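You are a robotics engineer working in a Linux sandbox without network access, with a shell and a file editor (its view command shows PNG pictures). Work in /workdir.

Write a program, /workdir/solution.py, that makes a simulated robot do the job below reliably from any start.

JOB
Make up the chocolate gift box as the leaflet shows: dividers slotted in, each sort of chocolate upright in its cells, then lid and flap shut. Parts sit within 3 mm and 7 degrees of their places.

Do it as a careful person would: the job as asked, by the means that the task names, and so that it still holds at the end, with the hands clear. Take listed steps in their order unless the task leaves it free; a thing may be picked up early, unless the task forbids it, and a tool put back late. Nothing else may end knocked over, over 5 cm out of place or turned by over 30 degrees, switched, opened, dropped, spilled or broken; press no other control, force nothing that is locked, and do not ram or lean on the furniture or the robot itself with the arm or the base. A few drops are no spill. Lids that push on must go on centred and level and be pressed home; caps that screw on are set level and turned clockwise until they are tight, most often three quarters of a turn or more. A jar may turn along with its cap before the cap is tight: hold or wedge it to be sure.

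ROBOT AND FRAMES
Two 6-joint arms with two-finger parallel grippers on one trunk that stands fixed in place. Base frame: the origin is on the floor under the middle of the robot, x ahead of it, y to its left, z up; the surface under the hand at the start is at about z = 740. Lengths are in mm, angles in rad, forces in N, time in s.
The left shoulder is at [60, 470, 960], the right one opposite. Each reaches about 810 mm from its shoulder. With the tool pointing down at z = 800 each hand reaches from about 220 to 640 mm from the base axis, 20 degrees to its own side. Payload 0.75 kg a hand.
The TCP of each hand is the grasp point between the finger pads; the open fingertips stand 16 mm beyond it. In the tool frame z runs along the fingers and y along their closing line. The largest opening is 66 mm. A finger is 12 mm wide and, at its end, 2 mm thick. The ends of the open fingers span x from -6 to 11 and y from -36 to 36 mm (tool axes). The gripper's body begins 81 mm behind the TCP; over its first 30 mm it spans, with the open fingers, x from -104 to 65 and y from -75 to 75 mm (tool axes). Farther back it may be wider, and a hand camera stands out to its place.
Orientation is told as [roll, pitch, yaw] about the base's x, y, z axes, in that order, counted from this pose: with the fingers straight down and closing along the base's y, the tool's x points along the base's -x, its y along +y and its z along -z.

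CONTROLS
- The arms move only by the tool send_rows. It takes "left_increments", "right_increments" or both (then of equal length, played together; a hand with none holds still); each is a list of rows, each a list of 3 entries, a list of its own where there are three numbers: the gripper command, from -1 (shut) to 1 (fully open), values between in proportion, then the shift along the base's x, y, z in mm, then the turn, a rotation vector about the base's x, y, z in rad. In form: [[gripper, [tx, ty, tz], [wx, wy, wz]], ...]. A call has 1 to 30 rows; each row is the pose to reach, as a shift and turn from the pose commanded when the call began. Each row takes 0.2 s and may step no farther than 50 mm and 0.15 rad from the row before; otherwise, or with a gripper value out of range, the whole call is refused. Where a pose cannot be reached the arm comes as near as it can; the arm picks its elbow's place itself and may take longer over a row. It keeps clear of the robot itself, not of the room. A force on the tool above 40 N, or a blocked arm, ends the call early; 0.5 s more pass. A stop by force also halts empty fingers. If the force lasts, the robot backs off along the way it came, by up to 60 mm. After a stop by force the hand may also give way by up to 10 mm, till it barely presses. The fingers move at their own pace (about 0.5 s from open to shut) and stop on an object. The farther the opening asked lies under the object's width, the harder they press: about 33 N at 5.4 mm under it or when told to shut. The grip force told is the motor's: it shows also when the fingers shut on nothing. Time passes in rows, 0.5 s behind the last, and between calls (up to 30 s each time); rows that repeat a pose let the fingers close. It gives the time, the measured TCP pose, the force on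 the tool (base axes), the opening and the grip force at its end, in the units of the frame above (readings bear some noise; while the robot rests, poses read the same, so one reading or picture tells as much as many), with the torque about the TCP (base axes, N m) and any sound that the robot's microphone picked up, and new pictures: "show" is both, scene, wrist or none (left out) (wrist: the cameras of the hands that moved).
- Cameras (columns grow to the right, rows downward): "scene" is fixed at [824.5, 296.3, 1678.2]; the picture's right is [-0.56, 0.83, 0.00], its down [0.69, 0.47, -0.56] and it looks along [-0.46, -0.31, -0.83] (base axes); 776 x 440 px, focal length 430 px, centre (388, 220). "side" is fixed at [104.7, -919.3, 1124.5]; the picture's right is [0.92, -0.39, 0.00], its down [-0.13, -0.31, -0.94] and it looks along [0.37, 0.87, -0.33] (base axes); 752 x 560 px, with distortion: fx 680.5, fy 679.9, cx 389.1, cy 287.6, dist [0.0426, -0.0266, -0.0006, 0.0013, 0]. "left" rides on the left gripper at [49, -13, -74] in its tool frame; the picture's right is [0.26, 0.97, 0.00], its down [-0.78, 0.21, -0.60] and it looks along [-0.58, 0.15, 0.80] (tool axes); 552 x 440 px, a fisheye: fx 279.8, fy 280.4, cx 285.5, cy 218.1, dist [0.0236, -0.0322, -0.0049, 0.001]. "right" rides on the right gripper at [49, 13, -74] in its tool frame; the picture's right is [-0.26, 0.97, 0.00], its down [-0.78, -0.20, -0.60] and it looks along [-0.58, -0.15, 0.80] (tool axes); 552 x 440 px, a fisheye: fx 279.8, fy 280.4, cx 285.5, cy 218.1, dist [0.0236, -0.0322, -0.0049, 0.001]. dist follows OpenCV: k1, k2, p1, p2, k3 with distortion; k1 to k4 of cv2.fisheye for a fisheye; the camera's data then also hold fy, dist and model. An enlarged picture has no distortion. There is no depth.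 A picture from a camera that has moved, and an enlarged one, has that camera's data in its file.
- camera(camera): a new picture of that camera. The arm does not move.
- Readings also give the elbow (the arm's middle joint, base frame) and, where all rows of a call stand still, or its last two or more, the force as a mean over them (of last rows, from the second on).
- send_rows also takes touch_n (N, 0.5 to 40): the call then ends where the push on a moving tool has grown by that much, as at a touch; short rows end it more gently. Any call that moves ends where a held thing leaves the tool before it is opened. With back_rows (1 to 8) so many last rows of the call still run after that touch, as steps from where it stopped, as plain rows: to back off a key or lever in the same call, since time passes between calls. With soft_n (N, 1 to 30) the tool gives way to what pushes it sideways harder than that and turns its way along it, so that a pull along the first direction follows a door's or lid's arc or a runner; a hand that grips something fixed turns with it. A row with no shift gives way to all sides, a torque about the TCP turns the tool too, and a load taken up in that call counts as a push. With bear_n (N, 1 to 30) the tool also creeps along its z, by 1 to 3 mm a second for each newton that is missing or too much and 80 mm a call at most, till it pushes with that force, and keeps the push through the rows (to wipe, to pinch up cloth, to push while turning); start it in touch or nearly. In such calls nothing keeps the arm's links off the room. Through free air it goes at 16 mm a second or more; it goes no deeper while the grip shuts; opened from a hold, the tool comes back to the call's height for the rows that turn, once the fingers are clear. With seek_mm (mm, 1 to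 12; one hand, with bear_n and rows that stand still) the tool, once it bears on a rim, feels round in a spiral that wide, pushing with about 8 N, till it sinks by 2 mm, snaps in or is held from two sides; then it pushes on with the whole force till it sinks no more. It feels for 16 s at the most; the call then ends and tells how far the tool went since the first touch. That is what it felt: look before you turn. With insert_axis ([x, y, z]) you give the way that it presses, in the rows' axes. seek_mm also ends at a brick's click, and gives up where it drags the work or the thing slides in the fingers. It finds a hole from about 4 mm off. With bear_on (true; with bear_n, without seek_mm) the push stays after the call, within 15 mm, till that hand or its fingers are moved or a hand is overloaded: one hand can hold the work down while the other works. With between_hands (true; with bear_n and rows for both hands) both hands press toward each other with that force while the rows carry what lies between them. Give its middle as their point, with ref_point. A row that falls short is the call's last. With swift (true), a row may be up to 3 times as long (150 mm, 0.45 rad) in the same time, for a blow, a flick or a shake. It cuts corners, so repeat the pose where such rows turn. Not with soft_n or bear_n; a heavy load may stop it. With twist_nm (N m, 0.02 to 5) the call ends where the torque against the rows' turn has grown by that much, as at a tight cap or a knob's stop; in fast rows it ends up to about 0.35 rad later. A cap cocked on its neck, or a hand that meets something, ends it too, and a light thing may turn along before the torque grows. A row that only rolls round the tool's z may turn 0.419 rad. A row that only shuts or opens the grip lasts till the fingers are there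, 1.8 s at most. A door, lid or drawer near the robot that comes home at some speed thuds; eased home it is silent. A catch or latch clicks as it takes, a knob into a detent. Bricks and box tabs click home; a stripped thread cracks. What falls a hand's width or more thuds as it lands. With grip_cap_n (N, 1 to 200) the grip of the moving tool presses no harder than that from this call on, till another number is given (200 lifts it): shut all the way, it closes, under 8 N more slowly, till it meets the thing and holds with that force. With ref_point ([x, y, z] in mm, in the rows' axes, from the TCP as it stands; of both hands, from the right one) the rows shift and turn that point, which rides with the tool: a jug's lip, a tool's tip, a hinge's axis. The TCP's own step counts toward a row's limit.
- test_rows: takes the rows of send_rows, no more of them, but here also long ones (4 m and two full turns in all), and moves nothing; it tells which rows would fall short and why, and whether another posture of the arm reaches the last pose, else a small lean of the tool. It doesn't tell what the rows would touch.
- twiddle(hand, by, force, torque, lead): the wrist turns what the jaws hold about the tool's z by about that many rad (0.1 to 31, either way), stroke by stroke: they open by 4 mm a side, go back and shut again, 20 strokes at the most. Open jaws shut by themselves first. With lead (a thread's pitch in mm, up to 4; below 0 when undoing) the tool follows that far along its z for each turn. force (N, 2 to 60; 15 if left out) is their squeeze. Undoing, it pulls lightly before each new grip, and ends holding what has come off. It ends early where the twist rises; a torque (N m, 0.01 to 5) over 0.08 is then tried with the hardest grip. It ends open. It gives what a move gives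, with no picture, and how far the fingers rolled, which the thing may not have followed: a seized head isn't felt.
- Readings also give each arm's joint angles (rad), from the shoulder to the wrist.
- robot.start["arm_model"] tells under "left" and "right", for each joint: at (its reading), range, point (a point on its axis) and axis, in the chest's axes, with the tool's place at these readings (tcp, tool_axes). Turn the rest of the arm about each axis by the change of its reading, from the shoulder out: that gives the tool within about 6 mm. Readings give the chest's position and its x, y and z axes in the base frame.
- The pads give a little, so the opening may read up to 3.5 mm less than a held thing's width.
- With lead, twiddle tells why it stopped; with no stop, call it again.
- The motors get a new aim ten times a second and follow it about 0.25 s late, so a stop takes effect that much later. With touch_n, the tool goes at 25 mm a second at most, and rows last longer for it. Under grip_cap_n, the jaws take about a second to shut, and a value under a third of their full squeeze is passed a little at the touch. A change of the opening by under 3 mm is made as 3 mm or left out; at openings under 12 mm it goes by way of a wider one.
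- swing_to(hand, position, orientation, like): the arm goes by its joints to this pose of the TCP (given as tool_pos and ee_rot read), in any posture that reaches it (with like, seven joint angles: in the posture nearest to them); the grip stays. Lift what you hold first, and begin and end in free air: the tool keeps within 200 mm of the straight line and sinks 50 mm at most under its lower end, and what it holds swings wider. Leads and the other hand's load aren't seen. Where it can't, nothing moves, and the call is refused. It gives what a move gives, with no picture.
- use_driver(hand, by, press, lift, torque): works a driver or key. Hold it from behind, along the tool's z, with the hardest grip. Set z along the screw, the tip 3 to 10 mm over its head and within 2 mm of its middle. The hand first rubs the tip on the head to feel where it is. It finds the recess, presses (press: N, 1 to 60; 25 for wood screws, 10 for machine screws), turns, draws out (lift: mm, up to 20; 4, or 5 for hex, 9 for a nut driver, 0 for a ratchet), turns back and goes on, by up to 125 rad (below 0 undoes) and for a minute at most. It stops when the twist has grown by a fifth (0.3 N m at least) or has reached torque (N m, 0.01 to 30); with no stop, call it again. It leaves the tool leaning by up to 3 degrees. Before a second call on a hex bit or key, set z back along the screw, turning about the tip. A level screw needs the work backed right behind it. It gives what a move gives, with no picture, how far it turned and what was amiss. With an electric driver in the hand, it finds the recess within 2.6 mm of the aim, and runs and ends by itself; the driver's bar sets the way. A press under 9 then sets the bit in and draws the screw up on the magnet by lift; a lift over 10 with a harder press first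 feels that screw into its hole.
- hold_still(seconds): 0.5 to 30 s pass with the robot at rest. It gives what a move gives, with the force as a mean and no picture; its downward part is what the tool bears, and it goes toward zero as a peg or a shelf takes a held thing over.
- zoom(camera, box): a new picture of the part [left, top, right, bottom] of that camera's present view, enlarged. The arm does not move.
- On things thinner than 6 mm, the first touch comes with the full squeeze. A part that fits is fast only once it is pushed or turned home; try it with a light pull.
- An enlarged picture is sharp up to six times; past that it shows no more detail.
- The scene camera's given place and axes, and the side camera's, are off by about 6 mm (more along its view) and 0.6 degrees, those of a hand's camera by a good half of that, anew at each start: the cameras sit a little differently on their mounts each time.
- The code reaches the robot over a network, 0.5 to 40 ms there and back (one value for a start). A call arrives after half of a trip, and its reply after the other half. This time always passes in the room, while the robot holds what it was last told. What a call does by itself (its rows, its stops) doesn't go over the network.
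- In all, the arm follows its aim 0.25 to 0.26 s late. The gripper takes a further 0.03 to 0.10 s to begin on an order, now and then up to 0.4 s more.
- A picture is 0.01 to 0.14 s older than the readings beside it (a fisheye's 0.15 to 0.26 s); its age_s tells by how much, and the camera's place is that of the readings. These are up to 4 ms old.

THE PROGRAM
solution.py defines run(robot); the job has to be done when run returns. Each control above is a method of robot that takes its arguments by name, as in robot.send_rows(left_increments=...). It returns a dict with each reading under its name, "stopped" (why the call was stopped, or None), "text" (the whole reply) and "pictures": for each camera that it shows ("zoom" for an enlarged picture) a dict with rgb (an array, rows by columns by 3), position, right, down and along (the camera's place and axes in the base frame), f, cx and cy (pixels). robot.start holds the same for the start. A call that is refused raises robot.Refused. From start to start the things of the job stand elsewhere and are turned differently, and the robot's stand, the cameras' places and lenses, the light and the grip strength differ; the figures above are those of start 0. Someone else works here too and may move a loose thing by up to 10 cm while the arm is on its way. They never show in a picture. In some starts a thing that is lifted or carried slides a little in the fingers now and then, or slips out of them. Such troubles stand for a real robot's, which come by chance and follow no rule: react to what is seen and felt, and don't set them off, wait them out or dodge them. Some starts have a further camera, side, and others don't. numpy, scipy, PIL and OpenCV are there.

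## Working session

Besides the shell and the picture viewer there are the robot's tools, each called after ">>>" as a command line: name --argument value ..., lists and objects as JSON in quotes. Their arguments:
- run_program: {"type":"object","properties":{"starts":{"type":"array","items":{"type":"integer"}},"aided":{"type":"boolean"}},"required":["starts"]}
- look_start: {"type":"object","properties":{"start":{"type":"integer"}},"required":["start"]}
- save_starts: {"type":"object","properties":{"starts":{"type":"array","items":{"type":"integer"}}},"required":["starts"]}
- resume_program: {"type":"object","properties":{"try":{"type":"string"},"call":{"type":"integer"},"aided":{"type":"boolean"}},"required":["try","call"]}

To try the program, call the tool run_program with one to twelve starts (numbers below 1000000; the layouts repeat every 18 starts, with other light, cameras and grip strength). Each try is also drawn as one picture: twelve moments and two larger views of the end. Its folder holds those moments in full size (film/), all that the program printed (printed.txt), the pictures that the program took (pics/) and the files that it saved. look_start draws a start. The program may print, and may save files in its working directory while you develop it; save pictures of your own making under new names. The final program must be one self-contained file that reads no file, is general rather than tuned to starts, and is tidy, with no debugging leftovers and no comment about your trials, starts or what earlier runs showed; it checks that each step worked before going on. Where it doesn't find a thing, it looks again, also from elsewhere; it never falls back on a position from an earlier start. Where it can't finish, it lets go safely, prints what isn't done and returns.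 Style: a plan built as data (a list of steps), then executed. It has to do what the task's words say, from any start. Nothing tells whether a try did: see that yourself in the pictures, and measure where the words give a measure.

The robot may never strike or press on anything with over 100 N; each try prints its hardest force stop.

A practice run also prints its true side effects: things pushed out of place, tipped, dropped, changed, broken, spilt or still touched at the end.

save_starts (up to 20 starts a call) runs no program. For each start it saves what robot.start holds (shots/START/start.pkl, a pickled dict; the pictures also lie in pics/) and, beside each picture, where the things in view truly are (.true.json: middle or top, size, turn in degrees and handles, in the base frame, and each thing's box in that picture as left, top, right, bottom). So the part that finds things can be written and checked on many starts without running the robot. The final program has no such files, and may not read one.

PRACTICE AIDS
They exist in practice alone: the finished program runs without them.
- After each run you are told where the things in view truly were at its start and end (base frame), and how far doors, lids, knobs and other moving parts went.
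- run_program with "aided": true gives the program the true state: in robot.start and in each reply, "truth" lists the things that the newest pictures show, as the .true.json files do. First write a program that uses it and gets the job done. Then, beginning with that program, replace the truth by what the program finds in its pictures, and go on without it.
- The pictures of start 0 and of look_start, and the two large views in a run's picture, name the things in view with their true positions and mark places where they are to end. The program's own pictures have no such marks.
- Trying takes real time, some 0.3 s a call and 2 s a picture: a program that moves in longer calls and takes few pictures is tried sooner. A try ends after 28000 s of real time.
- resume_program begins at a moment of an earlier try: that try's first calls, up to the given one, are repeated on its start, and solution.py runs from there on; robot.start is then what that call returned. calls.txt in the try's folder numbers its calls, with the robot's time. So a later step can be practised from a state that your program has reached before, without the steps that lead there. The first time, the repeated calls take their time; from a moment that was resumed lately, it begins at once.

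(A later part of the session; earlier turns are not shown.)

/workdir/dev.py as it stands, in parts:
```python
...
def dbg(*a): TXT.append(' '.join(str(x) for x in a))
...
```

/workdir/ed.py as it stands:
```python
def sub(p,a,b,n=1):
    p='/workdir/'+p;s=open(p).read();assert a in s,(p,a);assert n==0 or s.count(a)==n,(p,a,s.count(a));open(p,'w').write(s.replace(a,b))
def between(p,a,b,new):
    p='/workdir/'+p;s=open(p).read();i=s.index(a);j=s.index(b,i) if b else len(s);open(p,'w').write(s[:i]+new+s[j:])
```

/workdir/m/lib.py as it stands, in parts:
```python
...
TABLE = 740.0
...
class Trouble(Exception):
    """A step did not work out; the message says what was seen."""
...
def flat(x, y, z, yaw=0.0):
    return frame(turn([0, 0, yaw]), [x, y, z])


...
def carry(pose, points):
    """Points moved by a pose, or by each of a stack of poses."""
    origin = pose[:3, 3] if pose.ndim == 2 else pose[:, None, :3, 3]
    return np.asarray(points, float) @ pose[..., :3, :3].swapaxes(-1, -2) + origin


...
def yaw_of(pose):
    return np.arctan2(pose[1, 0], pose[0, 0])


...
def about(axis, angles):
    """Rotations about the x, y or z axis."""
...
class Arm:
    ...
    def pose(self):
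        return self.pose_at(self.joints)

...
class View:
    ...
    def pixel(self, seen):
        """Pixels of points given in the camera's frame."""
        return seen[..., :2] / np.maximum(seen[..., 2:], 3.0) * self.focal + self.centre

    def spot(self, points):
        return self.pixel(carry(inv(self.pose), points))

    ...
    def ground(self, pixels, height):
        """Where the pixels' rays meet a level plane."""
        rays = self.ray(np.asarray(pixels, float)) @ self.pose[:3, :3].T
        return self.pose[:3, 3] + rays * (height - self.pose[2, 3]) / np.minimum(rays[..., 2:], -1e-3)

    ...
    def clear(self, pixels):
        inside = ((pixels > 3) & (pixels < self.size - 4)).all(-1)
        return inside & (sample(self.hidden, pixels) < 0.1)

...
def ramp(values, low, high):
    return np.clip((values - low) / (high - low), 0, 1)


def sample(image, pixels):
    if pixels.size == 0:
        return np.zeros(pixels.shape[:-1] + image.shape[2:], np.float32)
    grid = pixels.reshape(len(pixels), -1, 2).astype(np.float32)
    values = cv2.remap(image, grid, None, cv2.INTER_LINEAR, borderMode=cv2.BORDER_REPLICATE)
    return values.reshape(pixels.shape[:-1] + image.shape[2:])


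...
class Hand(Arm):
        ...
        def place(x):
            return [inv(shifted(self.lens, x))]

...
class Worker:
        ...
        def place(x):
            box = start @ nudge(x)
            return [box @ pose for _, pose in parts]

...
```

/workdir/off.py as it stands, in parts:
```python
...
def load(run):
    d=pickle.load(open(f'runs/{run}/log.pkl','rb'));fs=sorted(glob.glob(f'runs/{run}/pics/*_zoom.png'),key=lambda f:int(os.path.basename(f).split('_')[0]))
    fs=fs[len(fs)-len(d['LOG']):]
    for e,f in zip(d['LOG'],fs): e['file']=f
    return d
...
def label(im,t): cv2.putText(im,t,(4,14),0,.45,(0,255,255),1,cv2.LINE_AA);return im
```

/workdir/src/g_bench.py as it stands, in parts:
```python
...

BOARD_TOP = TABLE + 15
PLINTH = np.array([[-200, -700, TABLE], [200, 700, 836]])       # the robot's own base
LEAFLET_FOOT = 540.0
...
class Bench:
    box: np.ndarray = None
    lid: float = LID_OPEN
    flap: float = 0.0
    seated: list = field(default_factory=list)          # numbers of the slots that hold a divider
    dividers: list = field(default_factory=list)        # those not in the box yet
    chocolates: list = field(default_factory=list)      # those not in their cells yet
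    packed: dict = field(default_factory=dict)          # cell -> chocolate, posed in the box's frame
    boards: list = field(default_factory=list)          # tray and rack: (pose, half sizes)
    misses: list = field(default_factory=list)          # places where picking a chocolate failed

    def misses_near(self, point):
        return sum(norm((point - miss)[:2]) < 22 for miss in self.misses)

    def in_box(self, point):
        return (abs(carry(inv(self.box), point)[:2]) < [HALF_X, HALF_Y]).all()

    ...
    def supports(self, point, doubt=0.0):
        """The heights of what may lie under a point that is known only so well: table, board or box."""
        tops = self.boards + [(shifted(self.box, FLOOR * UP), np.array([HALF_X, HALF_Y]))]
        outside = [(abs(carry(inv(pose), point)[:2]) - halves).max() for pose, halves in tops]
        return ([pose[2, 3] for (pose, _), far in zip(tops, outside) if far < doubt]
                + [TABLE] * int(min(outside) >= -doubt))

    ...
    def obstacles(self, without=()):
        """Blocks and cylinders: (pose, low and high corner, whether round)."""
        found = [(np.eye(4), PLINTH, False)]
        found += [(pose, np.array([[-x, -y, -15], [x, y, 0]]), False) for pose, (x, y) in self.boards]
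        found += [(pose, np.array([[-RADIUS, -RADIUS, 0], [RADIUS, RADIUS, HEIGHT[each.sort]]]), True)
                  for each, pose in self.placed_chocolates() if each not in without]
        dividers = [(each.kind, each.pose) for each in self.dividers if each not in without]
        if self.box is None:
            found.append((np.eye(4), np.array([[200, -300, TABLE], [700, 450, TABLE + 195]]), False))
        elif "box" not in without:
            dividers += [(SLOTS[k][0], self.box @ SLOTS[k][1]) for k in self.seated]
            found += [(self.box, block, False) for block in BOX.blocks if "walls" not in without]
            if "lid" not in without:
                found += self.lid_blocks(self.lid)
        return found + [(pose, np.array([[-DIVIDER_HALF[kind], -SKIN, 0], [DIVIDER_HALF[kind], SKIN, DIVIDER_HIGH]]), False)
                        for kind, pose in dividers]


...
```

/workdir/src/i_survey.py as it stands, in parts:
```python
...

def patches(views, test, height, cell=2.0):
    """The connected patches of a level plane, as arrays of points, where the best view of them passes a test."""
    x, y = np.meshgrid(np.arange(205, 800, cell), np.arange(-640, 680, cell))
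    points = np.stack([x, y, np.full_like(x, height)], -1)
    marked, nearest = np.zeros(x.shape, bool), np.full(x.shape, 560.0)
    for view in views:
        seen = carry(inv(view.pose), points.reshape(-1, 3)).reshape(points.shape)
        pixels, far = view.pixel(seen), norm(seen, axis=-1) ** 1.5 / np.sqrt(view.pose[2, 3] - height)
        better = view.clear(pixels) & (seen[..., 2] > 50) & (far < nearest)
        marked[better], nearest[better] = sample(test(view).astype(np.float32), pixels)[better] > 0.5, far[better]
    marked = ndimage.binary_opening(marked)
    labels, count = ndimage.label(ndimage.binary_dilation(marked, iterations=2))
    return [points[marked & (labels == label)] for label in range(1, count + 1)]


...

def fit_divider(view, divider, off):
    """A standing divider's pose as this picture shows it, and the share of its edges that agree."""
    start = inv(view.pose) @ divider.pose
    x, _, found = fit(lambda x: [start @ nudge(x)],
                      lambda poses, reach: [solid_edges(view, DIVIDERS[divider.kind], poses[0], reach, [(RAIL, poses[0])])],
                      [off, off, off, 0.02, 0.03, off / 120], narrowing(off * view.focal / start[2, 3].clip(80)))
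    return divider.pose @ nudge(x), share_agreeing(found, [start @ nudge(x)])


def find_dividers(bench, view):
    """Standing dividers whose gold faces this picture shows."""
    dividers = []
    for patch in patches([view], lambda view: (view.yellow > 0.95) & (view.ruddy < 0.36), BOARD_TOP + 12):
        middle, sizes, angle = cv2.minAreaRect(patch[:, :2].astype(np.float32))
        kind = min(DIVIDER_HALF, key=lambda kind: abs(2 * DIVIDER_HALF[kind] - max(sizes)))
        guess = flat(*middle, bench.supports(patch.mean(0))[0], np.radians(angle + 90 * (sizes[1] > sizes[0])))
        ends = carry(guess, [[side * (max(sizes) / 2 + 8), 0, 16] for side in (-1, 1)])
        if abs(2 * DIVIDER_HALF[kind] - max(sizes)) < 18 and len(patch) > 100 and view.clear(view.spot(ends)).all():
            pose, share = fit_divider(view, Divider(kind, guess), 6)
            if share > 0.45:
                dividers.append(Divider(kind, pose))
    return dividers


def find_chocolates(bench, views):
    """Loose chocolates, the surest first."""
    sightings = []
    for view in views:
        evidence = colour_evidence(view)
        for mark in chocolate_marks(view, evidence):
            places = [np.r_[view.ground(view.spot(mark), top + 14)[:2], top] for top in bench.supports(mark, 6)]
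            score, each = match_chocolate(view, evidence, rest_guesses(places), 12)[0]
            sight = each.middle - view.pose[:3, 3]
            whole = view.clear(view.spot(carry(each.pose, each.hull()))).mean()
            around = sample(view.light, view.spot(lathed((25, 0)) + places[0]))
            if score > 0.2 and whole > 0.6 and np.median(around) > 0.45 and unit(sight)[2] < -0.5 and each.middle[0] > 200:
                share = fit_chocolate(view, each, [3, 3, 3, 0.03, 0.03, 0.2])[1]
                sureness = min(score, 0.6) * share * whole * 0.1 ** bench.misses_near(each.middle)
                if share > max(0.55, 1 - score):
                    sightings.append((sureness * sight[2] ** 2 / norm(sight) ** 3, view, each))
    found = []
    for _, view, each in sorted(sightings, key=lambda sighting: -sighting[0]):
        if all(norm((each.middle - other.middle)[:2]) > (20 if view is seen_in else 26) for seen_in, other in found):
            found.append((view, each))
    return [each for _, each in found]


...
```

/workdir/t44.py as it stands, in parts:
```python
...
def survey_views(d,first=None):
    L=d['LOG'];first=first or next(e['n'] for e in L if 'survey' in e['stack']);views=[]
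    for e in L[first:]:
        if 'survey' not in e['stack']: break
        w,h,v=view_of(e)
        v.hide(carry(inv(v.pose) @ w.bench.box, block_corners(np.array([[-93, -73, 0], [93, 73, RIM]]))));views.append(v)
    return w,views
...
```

```bash
cd /workdir; cat src/m_lid.py src/n_stock.py src/z_run.py; cat dev.py e13.py res.py off.py mk.sh fin.sh ed.py
```

```text
# ------------------------------------------------------------------ lid and flap

STROKE_TURNS = np.array([tool_turn(yaw, lean) for yaw in np.radians(np.arange(0, 360, 15))
                         for lean in (-1.05, -0.9, -0.7, -0.5, -0.25, 0, 0.25, 0.5, 0.7, 0.9, 1.05)])
LID_BAND = solid([], [], [loop(HALF_X - 6.5, HALF_Y - 6.5, 2)[:4]], 12).points
FLAP_BAND = np.array([[x, -25, 1] for x in range(-70, 71, 10)])


def blue_share(view, pose, points):
    pixels = view.spot(carry(pose, points))
    return np.mean(np.where(view.clear(pixels), sample(view.tone, pixels) > 0.2, 0.5))


def see_lid(work, hand):
    """Looks down on the box, and notes how far lid and flap stand open."""
    bench = work.bench
    work.park(work.other(hand))
    hand.opening = OPEN
    view = work.look_down(hand, bench.box[:3, 3] + 30 * UP, 150, 290, slant=0.15)
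    fits = []
    for bench.lid, bench.flap in ((0, 0), (0, FLAP_SHUT), (LID_OPEN, 0)):
        fits.append(work.fit_box(view, bench.box, 20))
    box, share = max(fits, key=lambda each: each[1])
    if share < 0.5:
        raise Trouble("the box isn't where it was")
    angles = np.r_[0, np.linspace(0.2, LID_OPEN, 25)]
    shares = [blue_share(view, box @ lid_pose(angle), LID_BAND) for angle in angles]
    bench.box, bench.lid = levelled(box), angles[np.argmax(shares) * (shares[0] < 0.9)]
    sticks_out = max(blue_share(view, box @ flap_pose(0, angle), FLAP_BAND) for angle in (0, 0.4, 0.8))
    bench.flap = FLAP_SHUT if bench.lid == 0 and sticks_out < 0.4 else 0.0
    dbg("   lid", [round(s, 2) for _, s in fits], np.round(shares, 2)[::3] * 100, round(sticks_out, 2), bench.lid, bench.flap, bench.box[:2, 3])


def stroke_poses(turns, tips):
    """Tool poses for each of the turns (first axis) with the fingertips at each of the points."""
    return frame(np.repeat(turns[:, None], len(tips), 1), tips - TIP * turns[:, None, :, 2])


def best_stroke(work, strokes, costs, lid_angles):
    """Of strokes in the box's frame, the one where only the fingertips come near: (hand, stroke)."""
    bench, options = work.bench, []
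    balls = gripper_balls(0)
    behind_tips = balls[balls[:, 2] < -10]
    for hand in work.hands:
        cost = costs + work.rate(hand, bench.box @ strokes[:, 0], balls, ["hand"], least=4, ample=10)
        for k in np.linspace(1, strokes.shape[1] - 1, 5).astype(int):
            able = np.isfinite(cost)
            if able.any():
                poses = bench.box @ strokes[able, k]
                gap = clearance(bench.lid_blocks(lid_angles[k]), poses, behind_tips)
                cost[able] += (work.rate(hand, poses, behind_tips, ["lid", "hand"], least=3) / 2
                               + np.where(gap > 0, np.maximum(8 - gap, 0) / 4, np.inf))
        options.append((cost.min(), hand, strokes[cost.argmin()]))
    cost, hand, stroke = min(options, key=lambda option: option[0])
    if not np.isfinite(cost):
        raise Trouble("no hand can get at the lid")
    dbg("   stroke", hand.name, round(cost, 1), stroke[0, :3, 2], stroke[0, :3, 0], stroke[0, :3, 3])
    return hand, stroke


def begin_stroke(work, hand, stroke):
    """Brings the shut fingertips to the stroke's start; returns the stroke as this arm has to aim for it."""
    work.park(work.other(hand))
    hand.opening = OPEN
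    box = work.see_box(work.look_down(hand, work.bench.box[:3, 3] + 30 * UP, 120, 230, slant=0.3))
    hand.grip(0, cap=14)
    work.travel(hand, box @ stroke[0])
    hand.settle(box @ stroke[0], across=2, along=2)
    return box @ stroke


def shut_lid(work):
    """Pushes the lid over from behind; past the upright it sinks by its own weight."""
    bench = work.bench
    for _ in range(3):
        if bench.lid == 0:
            return
        angles = np.linspace(bench.lid + 0.22, max(bench.lid - 1.4, 0.03), 16)
        strokes = np.vstack([stroke_poses(STROKE_TURNS, np.array([carry(lid_pose(angle), [x, -45, 5]) for angle in angles]))
                             for x in (-68, -35, 0, 35, 68)])
        hand, stroke = best_stroke(work, strokes, 2 * (1 + strokes[:, 0, 2, 2]), np.minimum(angles - 0.04, bench.lid))
        stroke = begin_stroke(work, hand, stroke)
        hand.move(*stroke, step=7, learn=False)
        bench.lid = angles[-1]
        hand.move(work.backed_off(hand, shifted(hand.pose, 30 * UP), 20))
        see_lid(work, hand)
    if bench.lid > 0:
        raise Trouble("the lid doesn't stay down")


def shut_flap(work):
    """Folds the flap down the front wall and presses it until its catch takes."""
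    bench = work.bench
    for press in (2, 5, 9):
        if bench.flap > 0:
            return
        tips = [carry(flap_pose(0, angle), [0, -23, 2.5 + 4.5 * max(np.sin(angle), 0)])
                for angle in np.linspace(-0.7, FLAP_SHUT, 12)]
        turns = np.array([about(2, aside) @ about(0, lean) @ about(1, cant) @ tool_turn(yaw) for aside, lean, cant, yaw in product(
            (0, -0.3, 0.3, -0.6, 0.6), (0.3, 0.45, 0.6, 0.75), (0, -0.3, 0.3, -0.6, 0.6), (-np.pi / 2, np.pi / 2))])
        strokes = np.vstack([stroke_poses(turns, np.add(tips, [x, 0, 0])) for x in (0, -25, 25, -45, 45)])
        costs = abs(strokes[:, 0, 0, 3]) / 12 + 3 * abs(strokes[:, 0, 1, 1]) + 2 * abs(strokes[:, 0, 2, 1])
        hand, stroke = best_stroke(work, strokes, costs, np.full(len(tips), np.pi / 2))
        stroke = begin_stroke(work, hand, stroke)
        inward, hand.clicked = bench.box[:3, 1], False
        hand.move(*stroke, step=6, learn=False)
        if not hand.clicked:
            hand.move(shifted(stroke[-1], press * inward), step=2, learn=False)
        dbg("   flap", press, hand.clicked)
        hand.move(shifted(stroke[-1], -14 * inward + 5 * UP), shifted(stroke[-1], -30 * inward + 55 * UP))
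        see_lid(work, hand)
        if bench.lid > 0:
            raise Trouble("the lid has come open")
    if bench.flap == 0:
        raise Trouble("the flap doesn't stay shut")


# ------------------------------------------------------------------ taking stock

def look_into_box(work, hand):
    """A view from straight above the open box, and the box's pose in it."""
    bench = work.bench
    work.park(work.other(hand))
    hand.opening = OPEN
    work.travel(hand, work.viewpoint(hand, bench.box[:3, 3] + 20 * UP, 215, slant=0.12, azimuth=yaw_of(bench.box) + np.pi / 2))
    view = work.look_at_box(hand)
    return view, work.see_box(view, 10)


def review_cells(work, view, box):
    """Notes anew which cells are filled as they should be; returns the chocolates that have strayed into others."""
    bench, strays = work.bench, []
    for cell, (sort, place) in enumerate(CELLS):
        if cell in bench.packed and see_in_cell(work, view, box, sort, cell) is not None:
            continue
        bench.packed.pop(cell, None)
        floor = carry(box, place)
        found = identify(view.without(bench.covers(box, view.pose[:3, 3], floor + 12 * UP)), [floor], 8)
        if found is not None:
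            pose = inv(box) @ found.pose
            dbg("   stray", cell, found.sort, found.axis, pose[:3, 3] - place)
            if found.sort == sort and found.axis[2] > 0.95:
                bench.packed[cell] = Chocolate(sort, levelled(pose, FLOOR))
            else:
                strays.append(Chocolate(found.sort, bench.box @ pose))
    return strays


def inspect_box(work):
    """Checks every chocolate once more, and sets right what is amiss."""
    bench, hand = work.bench, work.right
    pack_chocolate(work, len(CELLS))
    view, box = look_into_box(work, hand)
    offsets = {cell: see_in_cell(work, view, box, sort, cell) for cell, (sort, _) in enumerate(CELLS)}
    for cell, offset in offsets.items():
        if offset is None or norm(offset) > OFF_CENTRE + 0.2:
            sort, place = CELLS[cell]
            work.travel(hand, work.viewpoint(hand, carry(bench.box, place), 150, azimuth=yaw_of(bench.box) + np.pi / 2))
            settle_cell(work, hand, sort, cell, check_cell(work, hand, sort, cell))


def put_down(work, hand):
    """Lowers what the hand holds on to the table, as it hangs, and lets go."""
    if hand.held != "box":
        lowest = (carry(hand.pose, hand.balls()[:, :3])[:, 2] - hand.balls()[:, 3]).min()
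        load = carry(hand.pose @ hand.hold, hand.held_balls[:, :3].mean(0))
        goal = shifted(hand.pose, free_spots(work, hand)[0] - [*load[:2], lowest])
        work.travel(hand, shifted(goal, 25 * UP))
    else:
        work.bench.box = levelled(hand.pose @ hand.hold)
        goal = work.bench.box @ inv(hand.hold)
    hand.settle(goal, across=4, along=2, angle=0.06, tries=2)
    work.let_go(hand, hand.width + 14, 42)


def free_hands(work, keep_divider):
    """Gets both hands clear of the things; a divider may stay in the hand, as it can't stand on its own."""
    for hand in work.hands:
        if hand.held is not None and hand.width < (18 if isinstance(hand.held, Chocolate) else 0.6):
            hand.take(None)
        if hand.held == "box":
            put_down(work, hand)
        if hand.held is None and hand.stalled:
            release_in_cell(work, hand)
        if clearance(work.bench.obstacles(), hand.pose[None], hand.balls())[0] < 10:
            hand.move(hand.pose_at(work.raised(hand, hand.pose, hand.pose[2, 3] + 36)), step=8, learn=False)
    for hand in work.hands:
        if hand.held is not None and not (keep_divider and isinstance(hand.held, Divider)):
            put_down(work, hand)
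        work.park(hand)


def take_stock(work, attempt):
    """After trouble, finds out anew where everything is."""
    bench = work.bench
    free_hands(work, keep_divider=True)
    if not bench.boards:
        return
    if len(bench.packed) == len(CELLS) and bench.lid < LID_OPEN:
        return see_lid(work, work.right)
    try:
        view, box = look_into_box(work, work.right)
    except Trouble:
        work.find_box()
        view, box = look_into_box(work, work.right)
    if work.left.held is None:
        strays = review_cells(work, view, box) if len(bench.seated) == len(SLOTS) else []
        survey(work, attempt)
        bench.chocolates = (strays + bench.chocolates)[:len(CELLS) - len(bench.packed)]


# ------------------------------------------------------------------ the plan

@dataclass
class Step:
    """An action checks its own result, and raises Trouble where it is amiss."""
    name: str
    action: object
    arguments: tuple = ()
    attempts: int = 5


PLAN = [Step("measure the fingers", Worker.measure_fingers, attempts=2),
        Step("find the box", Worker.find_box, attempts=2),
        Step("calibrate the arms", Worker.calibrate, attempts=3),
        Step("survey the table", survey),
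        Step("draw the box near", draw_box_near),
        *[Step(f"slot in divider {slot + 1} ({kind})", seat_divider, (slot,)) for slot, (kind, _) in enumerate(SLOTS)],
        *[Step(f"pack chocolate {count}", pack_chocolate, (count,)) for count in range(1, len(CELLS) + 1)],
        Step("inspect the box", inspect_box),
        Step("shut the lid", shut_lid, attempts=3),
        Step("shut the flap", shut_flap, attempts=3)]


def perform(work, step):
    """Tries a step, taking stock after each failure; tells whether it was done."""
    for attempt in range(step.attempts):
        try:
            if attempt:
                take_stock(work, attempt)
            step.action(work, *step.arguments)
            return True
        except Exception as trouble:
            print(f"{step.name}: {trouble}")
    return False


def run(robot):
    work, undone = Worker(robot), list(PLAN)
    while undone and perform(work, undone[0]):
        undone.pop(0)
    try:
        free_hands(work, keep_divider=False)
    except Exception as trouble:
        print(f"the hands could not be cleared: {trouble}")
    print("Not done: " + ", ".join(step.name for step in undone) if undone else "The box is made up and shut.")


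# ---- development only
import pickle, time, io, base64, zlib, traceback
np.set_printoptions(precision=1,suppress=True,linewidth=170)
LOG=[];SEEN={};CK={};TXT=[];NC=[0,0]
def dbg(*a): TXT.append(' '.join(str(x) for x in a))
def plain(w):
    st=dict(bench={k:v for k,v in w.bench.__dict__.items()},hands=[{k:v for k,v in h.__dict__.items() if k not in('robot','reply')} for h in w.hands],rest={k:v for k,v in w.__dict__.items() if k not in('bench','hands','left','right')})
    b=io.BytesIO()
    class P(pickle.Pickler):
        def persistent_id(s,o): return o.__name__ if o in (Chocolate,Divider) else None if isinstance(o,type) else None
    class P(pickle.Pickler):
        def persistent_id(s,o): return o.__name__ if isinstance(o,type) and o.__name__ in('Chocolate','Divider') else None
        def reducer_override(s,o):
            if type(o).__name__ in('Chocolate','Divider'): return type(o),tuple(o.__dict__.values())
            return NotImplemented
    P(b).dump(st);return b.getvalue()
def restore(data,robot=None):
    class U(pickle.Unpickler):
        def persistent_load(s,n): return globals()[n]
    st=U(io.BytesIO(data)).load();w=Job.__new__(Job);w.bench=Bench(**st['bench']);w.__dict__.update(st['rest']);hs=[]
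    for d in st['hands']:
        h=Hand.__new__(Hand);h.__dict__.update(d);h.robot=robot;hs.append(h)
        if robot: h.reply=robot.start
    w.left,w.right=w.hands=tuple(hs);return w
class Spy:
    def __init__(s,robot): s.r=robot;s.start=robot.start;s.Refused=robot.Refused;s.truth(robot.start)
    def truth(s,r):
        for t in r.get('truth',[]): SEEN[(t['name'],tuple(t['centre']))]=t
    def __getattr__(s,n):
        def call(**k):
            r=getattr(s.r,n)(**k);NC[0]+=1;NC[1]+=n=='zoom';s.truth(r);s.last=r
            for l in r['text'].split('\n'):
                if l.startswith('heard'): dbg('   ',r['time'],l)
            return r
        return call
_look=Hand.look
def look(self,points):
    v=_look(self,points);r=self.robot.last;c=r['pictures']['zoom']
    import sys
    f=sys._getframe(1);names=[]
    while f and len(names)<5: names.append(f.f_code.co_name);f=f.f_back
    LOG.append(dict(n=len(LOG),call=NC[0],time=self.reply['time'],hand=self.name,stack=names,state=plain(W[0]),pic={k:x for k,x in c.items() if k!='rgb'},truth=r.get('truth')))
    return v
Hand.look=look
W=[None]
def checkpoint(tag): CK[tag]=(NC[0],plain(W[0]));dbg('==',tag,'call',NC[0],'pic',len(LOG),'t',max(h.reply.get('time',0) for h in W[0].hands),'real',round(time.time()-T0),'cpu',round(time.process_time()))
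def finish():
    pickle.dump(dict(LOG=LOG,CK=CK,SEEN=SEEN),open('log.pkl','wb'));open('dbg.txt','w').write('\n'.join(TXT)+'\n')
T0=time.time()
def begin(robot):
    spy=Spy(robot)
    if 'RESUME' in globals():
        W[0]=restore(zlib.decompress(base64.b64decode(RESUME[1])),spy);NC[0]=RESUME[0]
    else: W[0]=Job(spy)
    return W[0]
def truth_chocs(w):
    for t in SEEN.values():
        if t['name'].endswith('chocolate'):
            s={'foi':'foil','sta':'star','nut':'nut'}[t['name'][:3]];w.bench.chocolates.append(Chocolate(s,flat(t['centre'][0],t['centre'][1],t['centre'][2]-HEIGHT[s]/2)))

def _wrap(cls,name,after):
    o=getattr(cls,name)
    def f(self,*a,**k):
        n=NC[0];r=o(self,*a,**k);after(self,NC[0]-n,r,*a,**k);return r
    setattr(cls,name,f)
_wrap(Arm,'settle',lambda h,n,r,goal,**k: dbg('      settle',h.name,n,h.error(goal)*[1,1,1e3],'call',NC[0]))
_wrap(Arm,'grip',lambda h,n,r,*a,**k: dbg('      grip',h.name,round(float(a[0]),1),h.width,h.reply.get(h.name+'_gripper_force'),h.pose[:3,3],'call',NC[0]))
_follow=Arm.follow
def follow(h,path,*a,**k):
    q=h.joints;_follow(h,path,*a,**k)
    if globals().get('JLOG') and abs(path[-1]-q).max()<.15: dbg('         want',(path[-1]-q)*1e3,'miss',(h.joints-path[-1])*1e3,'sag',h.sag*1e3,'band',h.band*1e3)
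Arm.follow=follow
BOXLOG=0
def truth_near(h,p,R=None):
    T=h.robot.last.get('truth') or [];T=[t for t in T if t['name'].endswith('chocolate') and norm(np.array(t['centre'])-p)<30]
    return [(t['name'][:4],t['centre'],t['tilt']) for t in T]
_travel=Worker.travel
def travel(w,hand,goal,*a,**k):
    try: return _travel(w,hand,goal,*a,**k)
    except Trouble:
        CK['noway']=(NC[0],plain(w),hand.name,goal);raise
Worker.travel=travel
Job=Worker
def run(robot):
    w=begin(robot);failures=Exception
    names=['fing','find','cal','survey','near']+[f'div{k}' for k in range(5)]+[f'choc{k}' for k in range(1,13)]+['insp','lid','flap']
    def wrapped(f):
        def g(*a,**k):
            try: return f(*a,**k)
            except failures as t:
                dbg('!!',repr(t),[f'{x.name}' for x in traceback.extract_tb(t.__traceback__)][1:],'call',NC[0],'pic',len(LOG));CK[f'fail{len(CK)}']=(NC[0],plain(w));raise
        return g
    globals()['take_stock']=wrapped(take_stock)
    try:
        for n,step in list(zip(names,PLAN))[names.index(RESUME[2])+1 if 'RESUME' in globals() else 0:]:
            step.action=wrapped(step.action)
            if not perform(w,step): print('GAVE UP',n);break
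            checkpoint(n)
            if n=='survey' or n=='near': b=w.bench;dbg(len(b.boards),[d.kind[0] for d in b.dividers],len(b.chocolates),b.box[:2,3],round(np.degrees(yaw_of(b.box))))
            if n==globals().get('STOP'): return
        free_hands(w,False)
    finally: finish()
# python3 res.py RUN TAG [STOP] -> r.py with RESUME
import sys,pickle,zlib,base64
d=pickle.load(open(f'runs/{sys.argv[1]}/log.pkl','rb'));n,st=d['CK'][sys.argv[2]]
open('r.py','w').write(f"RESUME=({n},{base64.b64encode(zlib.compress(st))!r},{sys.argv[2]!r})\n"+(f"STOP={sys.argv[3]!r}\n" if len(sys.argv)>3 else ''));print('resume call',n)
# offline helpers: load library + logs
import glob,pickle,os,sys
os.system('cat src/[a-y]_*.py dev.py > m/lib.py')
exec(compile(open('m/lib.py').read(),'m/lib.py','exec'),globals())
if 'Job' not in globals(): Job=Worker
from mont import mont
def load(run):
    d=pickle.load(open(f'runs/{run}/log.pkl','rb'));fs=sorted(glob.glob(f'runs/{run}/pics/*_zoom.png'),key=lambda f:int(os.path.basename(f).split('_')[0]))
    fs=fs[len(fs)-len(d['LOG']):]
    for e,f in zip(d['LOG'],fs): e['file']=f
    return d
class FakeRobot:
    def __init__(s,e): s.e=e;s.start={}
    def zoom(s,**k): return dict(pictures=dict(zoom=dict(s.e['pic'],rgb=cv2.imread(s.e['file'])[...,::-1])))
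def at(e):
    w=restore(e['state'],FakeRobot(e));h=getattr(w,e['hand']);return w,h
Hand.look=_look
def view_of(e,**attrs):
    w,h=at(e);h.__dict__.update(attrs);return w,h,w.look(h,np.array([[400,0,740.],[420,20,740]]))
def bgr(v): return np.ascontiguousarray(v.rgb[...,::-1].clip(0,255).astype(np.uint8))
def dots(im,px,col,r=1):
    for p in px: cv2.circle(im,tuple(int(x) for x in np.clip(p*8,-1e5,1e5)),int(r*8),col,-1,cv2.LINE_AA,3)
def tints(d):
    out={}
    for e in d['LOG']:
        if 'calibrate' in e['stack'] and e['hand'] not in out:
            w,h,v=view_of(e,tint=np.zeros(2));h.find_tint(v);out[e['hand']]=h.tint
    return out
def draw_choc(im,v,c,col=(0,255,0),T=None):
    P=inv(v.pose)@c.pose
    for colour,corners in layers(c.sort,P):
        cv2.polylines(im,[cv2.convexHull((v.pixel(carry(P,corners))*16).astype(np.int32))],True,col,1,cv2.LINE_AA,4)
def crop(im,px,r,size=300):
    M=np.array([[size/2/r,0,size/2-px[0]*size/2/r],[0,size/2/r,size/2-px[1]*size/2/r]]);return cv2.warpAffine(im,M,(size,size),flags=cv2.INTER_LINEAR)
def draw_edges(im,found,poses):
    for e,p in zip(found,poses):
        if len(e.points)==0: continue
        m=abs(e.misses(p));dots(im,e.pixels[m<1.2],(0,255,0));dots(im,e.pixels[m>=1.2],(0,0,255))
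def draw_solid(im,v,model,pose,col=(255,0,255)):
    P=carry(inv(v.pose)@pose,model.points);dots(im,v.pixel(P[P[:,2]>10]),col,.8)
def zoomed(v,c,size=600,span=48,edges=True,col=(0,255,0),gain=1):
    k=size/(span*v.focal/norm(c.middle-v.pose[:3,3]));m=v.spot(c.middle)
    im=crop((bgr(v)/255.)**(1/gain)*255,m,size/2/k,size).astype(np.uint8);P=inv(v.pose)@c.pose
    for colour,corners in layers(c.sort,P):
        cv2.polylines(im,[cv2.convexHull((((v.pixel(carry(P,corners))-m)*k+size/2)*16).astype(np.int32))],True,col,1,cv2.LINE_AA,4)
    if edges:
        e=chocolate_edges(v,c.sort,P,4);ms=abs(e.misses(P))<1.2
        dots(im,(e.pixels[ms]-m)*k+size/2,(255,255,0),1.2);dots(im,(e.pixels[~ms]-m)*k+size/2,(255,0,255),1.2)
    return im
def grid(ims,cols,f='v/a.png'):
    ims=ims+[ims[0]*0]*(-len(ims)%cols);cv2.imwrite(f,np.vstack([np.hstack(ims[k:k+cols]) for k in range(0,len(ims),cols)]))
def label(im,t): cv2.putText(im,t,(4,14),0,.45,(0,255,255),1,cv2.LINE_AA);return im
#!/bin/bash
cd /workdir; cat src/[a-z]_*.py "$@" > /workdir/solution.py
#!/bin/bash
# final build: no dbg lines
cd /workdir; cat src/[a-z]_*.py | grep -v '^ *dbg(' > solution.py; python3 -m py_compile solution.py && wc -l solution.py; grep -n "dbg\|BOXLOG\|truth" solution.py
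def sub(p,a,b,n=1):
    p='/workdir/'+p;s=open(p).read();assert a in s,(p,a);assert n==0 or s.count(a)==n,(p,a,s.count(a));open(p,'w').write(s.replace(a,b))
def between(p,a,b,new):
    p='/workdir/'+p;s=open(p).read();i=s.index(a);j=s.index(b,i) if b else len(s);open(p,'w').write(s[:i]+new+s[j:])
```

```bash
cd /workdir; cat t44.py; ls runs | tail -20; cat t38.py
```

```text
# plan mosaics of the first survey with boards
import sys
exec(open('off.py').read())
ims=[]
def survey_views(d,first=None):
    L=d['LOG'];first=first or next(e['n'] for e in L if 'survey' in e['stack']);views=[]
    for e in L[first:]:
        if 'survey' not in e['stack']: break
        w,h,v=view_of(e)
        v.hide(carry(inv(v.pose) @ w.bench.box, block_corners(np.array([[-93, -73, 0], [93, 73, RIM]]))));views.append(v)
    return w,views
def is_wood(view): return (view.yellow > np.maximum(0.16, view.ruddy + 0.04)) & (abs(view.ruddy - 0.25) < 0.15) & (view.light > 0.45)
if __name__=='__main__':
  for run in sys.argv[1:]:
    d=load(run);w,views=survey_views(d)
    x, y = np.meshgrid(np.arange(205, 800, 2.), np.arange(-640, 680, 2.));points = np.stack([x, y, np.full_like(x, 755)], -1)
    im=np.zeros(x.shape+(3,),np.uint8);wood=np.zeros(x.shape,bool);nearest=np.full(x.shape,560.)
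    for view in views:
        seen = carry(inv(view.pose), points.reshape(-1, 3)).reshape(points.shape)
        pixels, far = view.pixel(seen), norm(seen, axis=-1) ** 1.5 / np.sqrt(view.pose[2, 3] - 755)
        better = view.clear(pixels) & (seen[..., 2] > 50) & (far < nearest)
        im[better]=sample(bgr(view),pixels)[better];nearest[better]=far[better];wood[better]=sample(is_wood(view).astype(np.float32),pixels)[better]>.5
    im2=im.copy();im2[wood]=(255,0,255)
    for pose,(a,b) in find_boards(views):
        P=(carry(pose,loop(a,b,0))[:,:2]-[205,-640])/2;cv2.polylines(im2,[P.astype(np.int32)],True,(0,255,0),1);print(run,pose[:2,3].round(),round(np.degrees(yaw_of(pose))),a,b)
    ims+=[label(im,run),im2]
  grid(ims,6)
022_start3
023_start3
024_start3
025_start3
026_start3
027_start3
028_start3
029_start3
030_start3
031_start3
032_start0
032_start12
032_start17
032_start5
033_start37
033_start40
033_start43
033_start44
033_start46
033_start47
# python3 t38.py RUN.. : all surveys, errors only
import sys
exec(open('off.py').read())
for run in sys.argv[1:]:
    d=load(run);L=d['LOG']
    for first in [e['n'] for e in L if 'survey' in e['stack'] and (e['n']==0 or 'survey' not in L[e['n']-1]['stack'])]:
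        views=[];es=[]
        for e in L[first:]:
            if 'survey' not in e['stack']: break
            w,h,v=view_of(e);es.append(e)
            v.hide(carry(inv(v.pose) @ w.bench.box, block_corners(np.array([[-93, -73, 0], [93, 73, RIM]]))));views.append(v)
        b=w.bench;b.misses=[];t0=time.time()
        if not b.boards: b.boards=find_boards(views)
        found=find_chocolates(b,views);tr={tuple(t['centre']):t for e in es for t in e['truth'] or [] if t['name'].endswith('chocolate') and (abs(carry(inv(b.box),t['centre'])[:2])>[85,65]).any()}
        extra=[(n,c.sort,c.middle.round()) for n,c in enumerate(found) if all(norm(c.middle-t['centre'])>22 for t in tr.values())]
        print(run,first,len(found),'/',12-len(b.packed),f'{time.time()-t0:.0f}s','missed',[(t['name'][:4],t['centre'],t['tilt']) for t in tr.values() if all(norm(c.middle-t['centre'])>22 for c in found)],extra if len(found)>12-len(b.packed) else '')
```

```bash
cd /workdir; python3 t44.py 033_start37 033_start40 033_start43 033_start44 033_start46 033_start47
```

```text
033_start37 [302. -95.] 86 4.0 4.0
033_start37 [420. 323.] 2 112.0 138.0
033_start40 [ 509. -193.] 0 114.0 138.0
033_start40 [481. 397.] 74 136.0 112.0
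033_start43 [ 464. -265.] 88 136.0 114.0
033_start43 [468. 300.] 24 112.0 136.0
033_start44 [ 451. -170.] 0 114.0 138.0
033_start44 [443. 439.] 6 114.0 136.0
033_start46 [ 443. -277.] 88 134.0 116.0
033_start46 [453. 343.] 0 114.0 132.0
033_start47 [ 452. -218.] 2 114.0 136.0
033_start47 [460. 354.] 86 138.0 112.0
```

View /workdir/v/a.png

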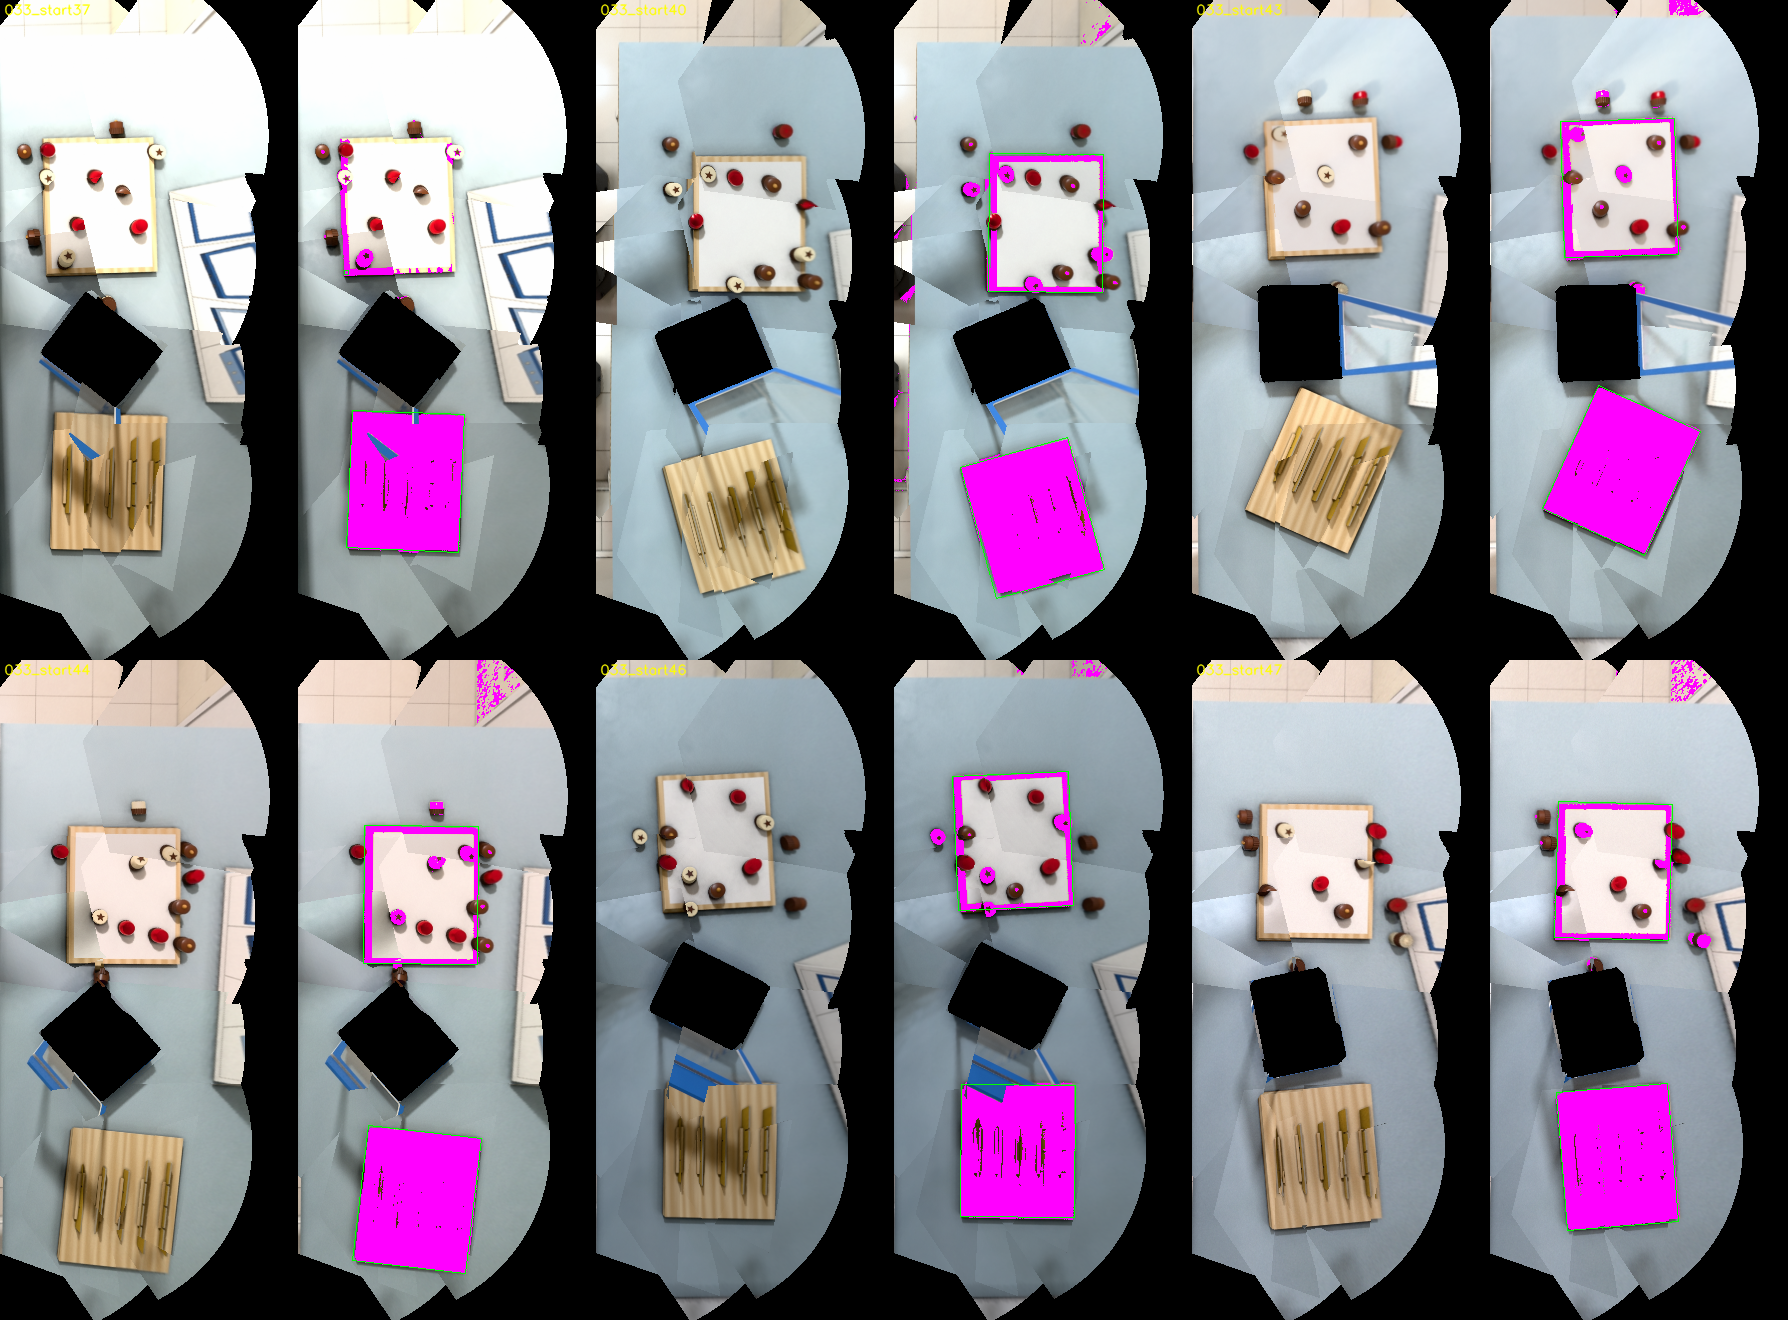

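```bash
cd /workdir; python3 - <<'E'
import json,glob
s={}
for f in glob.glob('shots/*/pics/*scene*.true.json')+glob.glob('shots/*/*scene*.true.json'):
    d=json.load(open(f));d=d if isinstance(d,list) else d.get('things',d)
    for t in d:
        if not t['name'].endswith('chocolate'): s.setdefault((t['name'],tuple(t.get('size',()))),[]).append(f.split('/')[1])
for k,v in s.items(): print(k,len(v))
E
cat > p1.py <<'E'
from ed import *
between('src/i_survey.py','def patches(','def fit_divider(','''def mosaic(views, image_of, height):
    """Points of a level plane, 2 mm apart, and what the best view of each shows there; zero where none does."""
    x, y = np.meshgrid(np.arange(205, 800, 2.0), np.arange(-640, 680, 2.0))
    points = np.stack([x, y, np.full_like(x, height)], -1)
    values, nearest = np.zeros(x.shape, np.float32), np.full(x.shape, 560.0)
    for view in views:
        seen = carry(inv(view.pose), points.reshape(-1, 3)).reshape(points.shape)
        pixels, far = view.pixel(seen), norm(seen, axis=-1) ** 1.5 / np.sqrt(view.pose[2, 3] - height)
        better = view.clear(pixels) & (seen[..., 2] > 50) & (far < nearest)
        values[better], nearest[better] = sample(np.float32(image_of(view)), pixels)[better], far[better]
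    return points, values


def find_boards(views):
    """The poses of the tray, on the right, and the rack, on the left. Both have a wooden border."""
    points, wood = mosaic(views, lambda view: ramp(view.yellow, 0.02, 0.22) * (view.ruddy < 0.42), BOARD_TOP)
    wood, steps = cv2.copyMakeBorder(wood, *[90] * 4, cv2.BORDER_CONSTANT), np.arange(-180, 181, 2.0)
    around, boards = np.stack(np.meshgrid(steps, steps), -1), {}
    for yaw in np.radians(np.arange(-90, 90, 1.5)):
        outside = (abs(around @ about(2, yaw)[:2, :2]) - BOARD_HALF).max(-1)
        border = np.float32(np.sign(outside) * (abs(outside) < 9))
        scores = -cv2.matchTemplate(wood, border, cv2.TM_CCORR) / (border < 0).sum()
        for side in (-1, 1):
            likely = np.where((side * (points[..., 1] - 80) > 0) & (abs(points[..., 1]) < 560), scores, 0)
            if likely.max() > boards.get(side, [0.15])[0]:
                boards[side] = likely.max(), flat(*points.reshape(-1, 3)[likely.argmax()], yaw)
    dbg("   boards", [(round(score, 2), pose[:2, 3], round(np.degrees(yaw_of(pose)))) for score, pose in boards.values()])
    if len(boards) < 2:
        raise Trouble("the tray or the rack is not in sight")
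    return [pose for _, pose in boards.values()]


''')
sub('src/i_survey.py','''    dividers = []
    for patch in patches([view], lambda view: (view.yellow > 0.95) & (view.ruddy < 0.36), BOARD_TOP + 12):
''','''    points, gold = mosaic([view], lambda view: (view.yellow > 0.95) & (view.ruddy < 0.36), BOARD_TOP + 12)
    gold, dividers = ndimage.binary_opening(gold > 0.5), []
    labels, count = ndimage.label(ndimage.binary_dilation(gold, iterations=2))
    for patch in (points[gold & (labels == label)] for label in range(1, count + 1)):
''')
sub('src/i_survey.py','''            places = [np.r_[view.ground(view.spot(mark), top + 14)[:2], top] for top in bench.supports(mark, 6)]
''','''            places = [np.r_[view.ground(view.spot(mark), top + 14)[:2], top] for top in (TABLE, BOARD_TOP)]
            places = [place for place in places if place[2] in bench.supports(place, 6)] or places
''')
sub('src/g_bench.py','BOARD_TOP = TABLE + 15\n','BOARD_TOP, BOARD_HALF = TABLE + 15, np.array([112.0, 137.0])      # the tray and the rack are alike\n')
sub('src/g_bench.py','# tray and rack: (pose, half sizes)','# the poses of tray and rack')
sub('src/g_bench.py','tops = self.boards + [(shifted','tops = [(pose, BOARD_HALF) for pose in self.boards] + [(shifted')
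sub('src/g_bench.py','found += [(pose, np.array([[-x, -y, -15], [x, y, 0]]), False) for pose, (x, y) in self.boards]','found += [(pose, np.array([[*-BOARD_HALF, -15], [*BOARD_HALF, 0]]), False) for pose in self.boards]')
sub('dev.py',"w.__dict__.update(st['rest']);hs=[]","w.__dict__.update(st['rest']);hs=[]\n    w.bench.boards=[b if not isinstance(b,tuple) else b[0]@flat(0,0,0,np.pi/2*(b[1][0]>b[1][1])) for b in w.bench.boards]")
E
python3 p1.py; cat > t49.py <<'E'
import sys
exec(open('t44.py').read().split("if __name__")[0])
for run in sys.argv[1:]:
    d=load(run);w,views=survey_views(d);t0=time.time();b=find_boards(views);print(run,TXT[-1],f'{time.time()-t0:.1f}s',[(t['name'],t['centre'],t['turn']) for t in d['SEEN'].values() if 'tray' in t['name'] or 'rack' in t['name']][:3])
E
python3 t49.py 033_start37 033_start40 033_start43 033_start44 033_start46 033_start47 032_start0 032_start5 032_start12 032_start17
```

```text
('chocolate gift box', (174.0, 133.0, 35.0)) 33
('long divider', (167.0, 3.0, 22.0)) 66
('short divider', (126.0, 3.0, 22.0)) 99
033_start37    boards [(np.float64(0.67), array([ 403., -230.]), -2), (np.float64(0.8), array([419., 324.]), 2)] 0.7s []
033_start40    boards [(np.float64(0.6), array([ 511., -192.]), 0), (np.float64(0.69), array([483., 396.]), -15)] 0.7s []
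033_start43    boards [(np.float64(0.55), array([ 465., -266.]), -2), (np.float64(0.74), array([469., 302.]), 24)] 0.8s []
033_start44    boards [(np.float64(0.64), array([ 451., -170.]), 0), (np.float64(0.79), array([445., 440.]), 6)] 0.8s []
033_start46    boards [(np.float64(0.6), array([ 443., -276.]), -3), (np.float64(0.74), array([451., 342.]), 0)] 0.8s []
033_start47    boards [(np.float64(0.64), array([ 451., -216.]), 0), (np.float64(0.79), array([459., 352.]), -4)] 0.8s []
032_start0    boards [(np.float64(0.76), array([ 439., -268.]), 0), (np.float64(0.85), array([437., 326.]), -3)] 0.7s []
032_start5    boards [(np.float64(0.64), array([ 447., -270.]), 0), (np.float64(0.78), array([449., 322.]), -12)] 0.7s []
032_start12    boards [(np.float64(0.73), array([ 451., -268.]), 0), (np.float64(0.73), array([459., 342.]), -9)] 0.7s []
032_start17    boards [(np.float64(0.7), array([ 401., -220.]), 0), (np.float64(0.82), array([407., 368.]), -10)] 0.7s []
```

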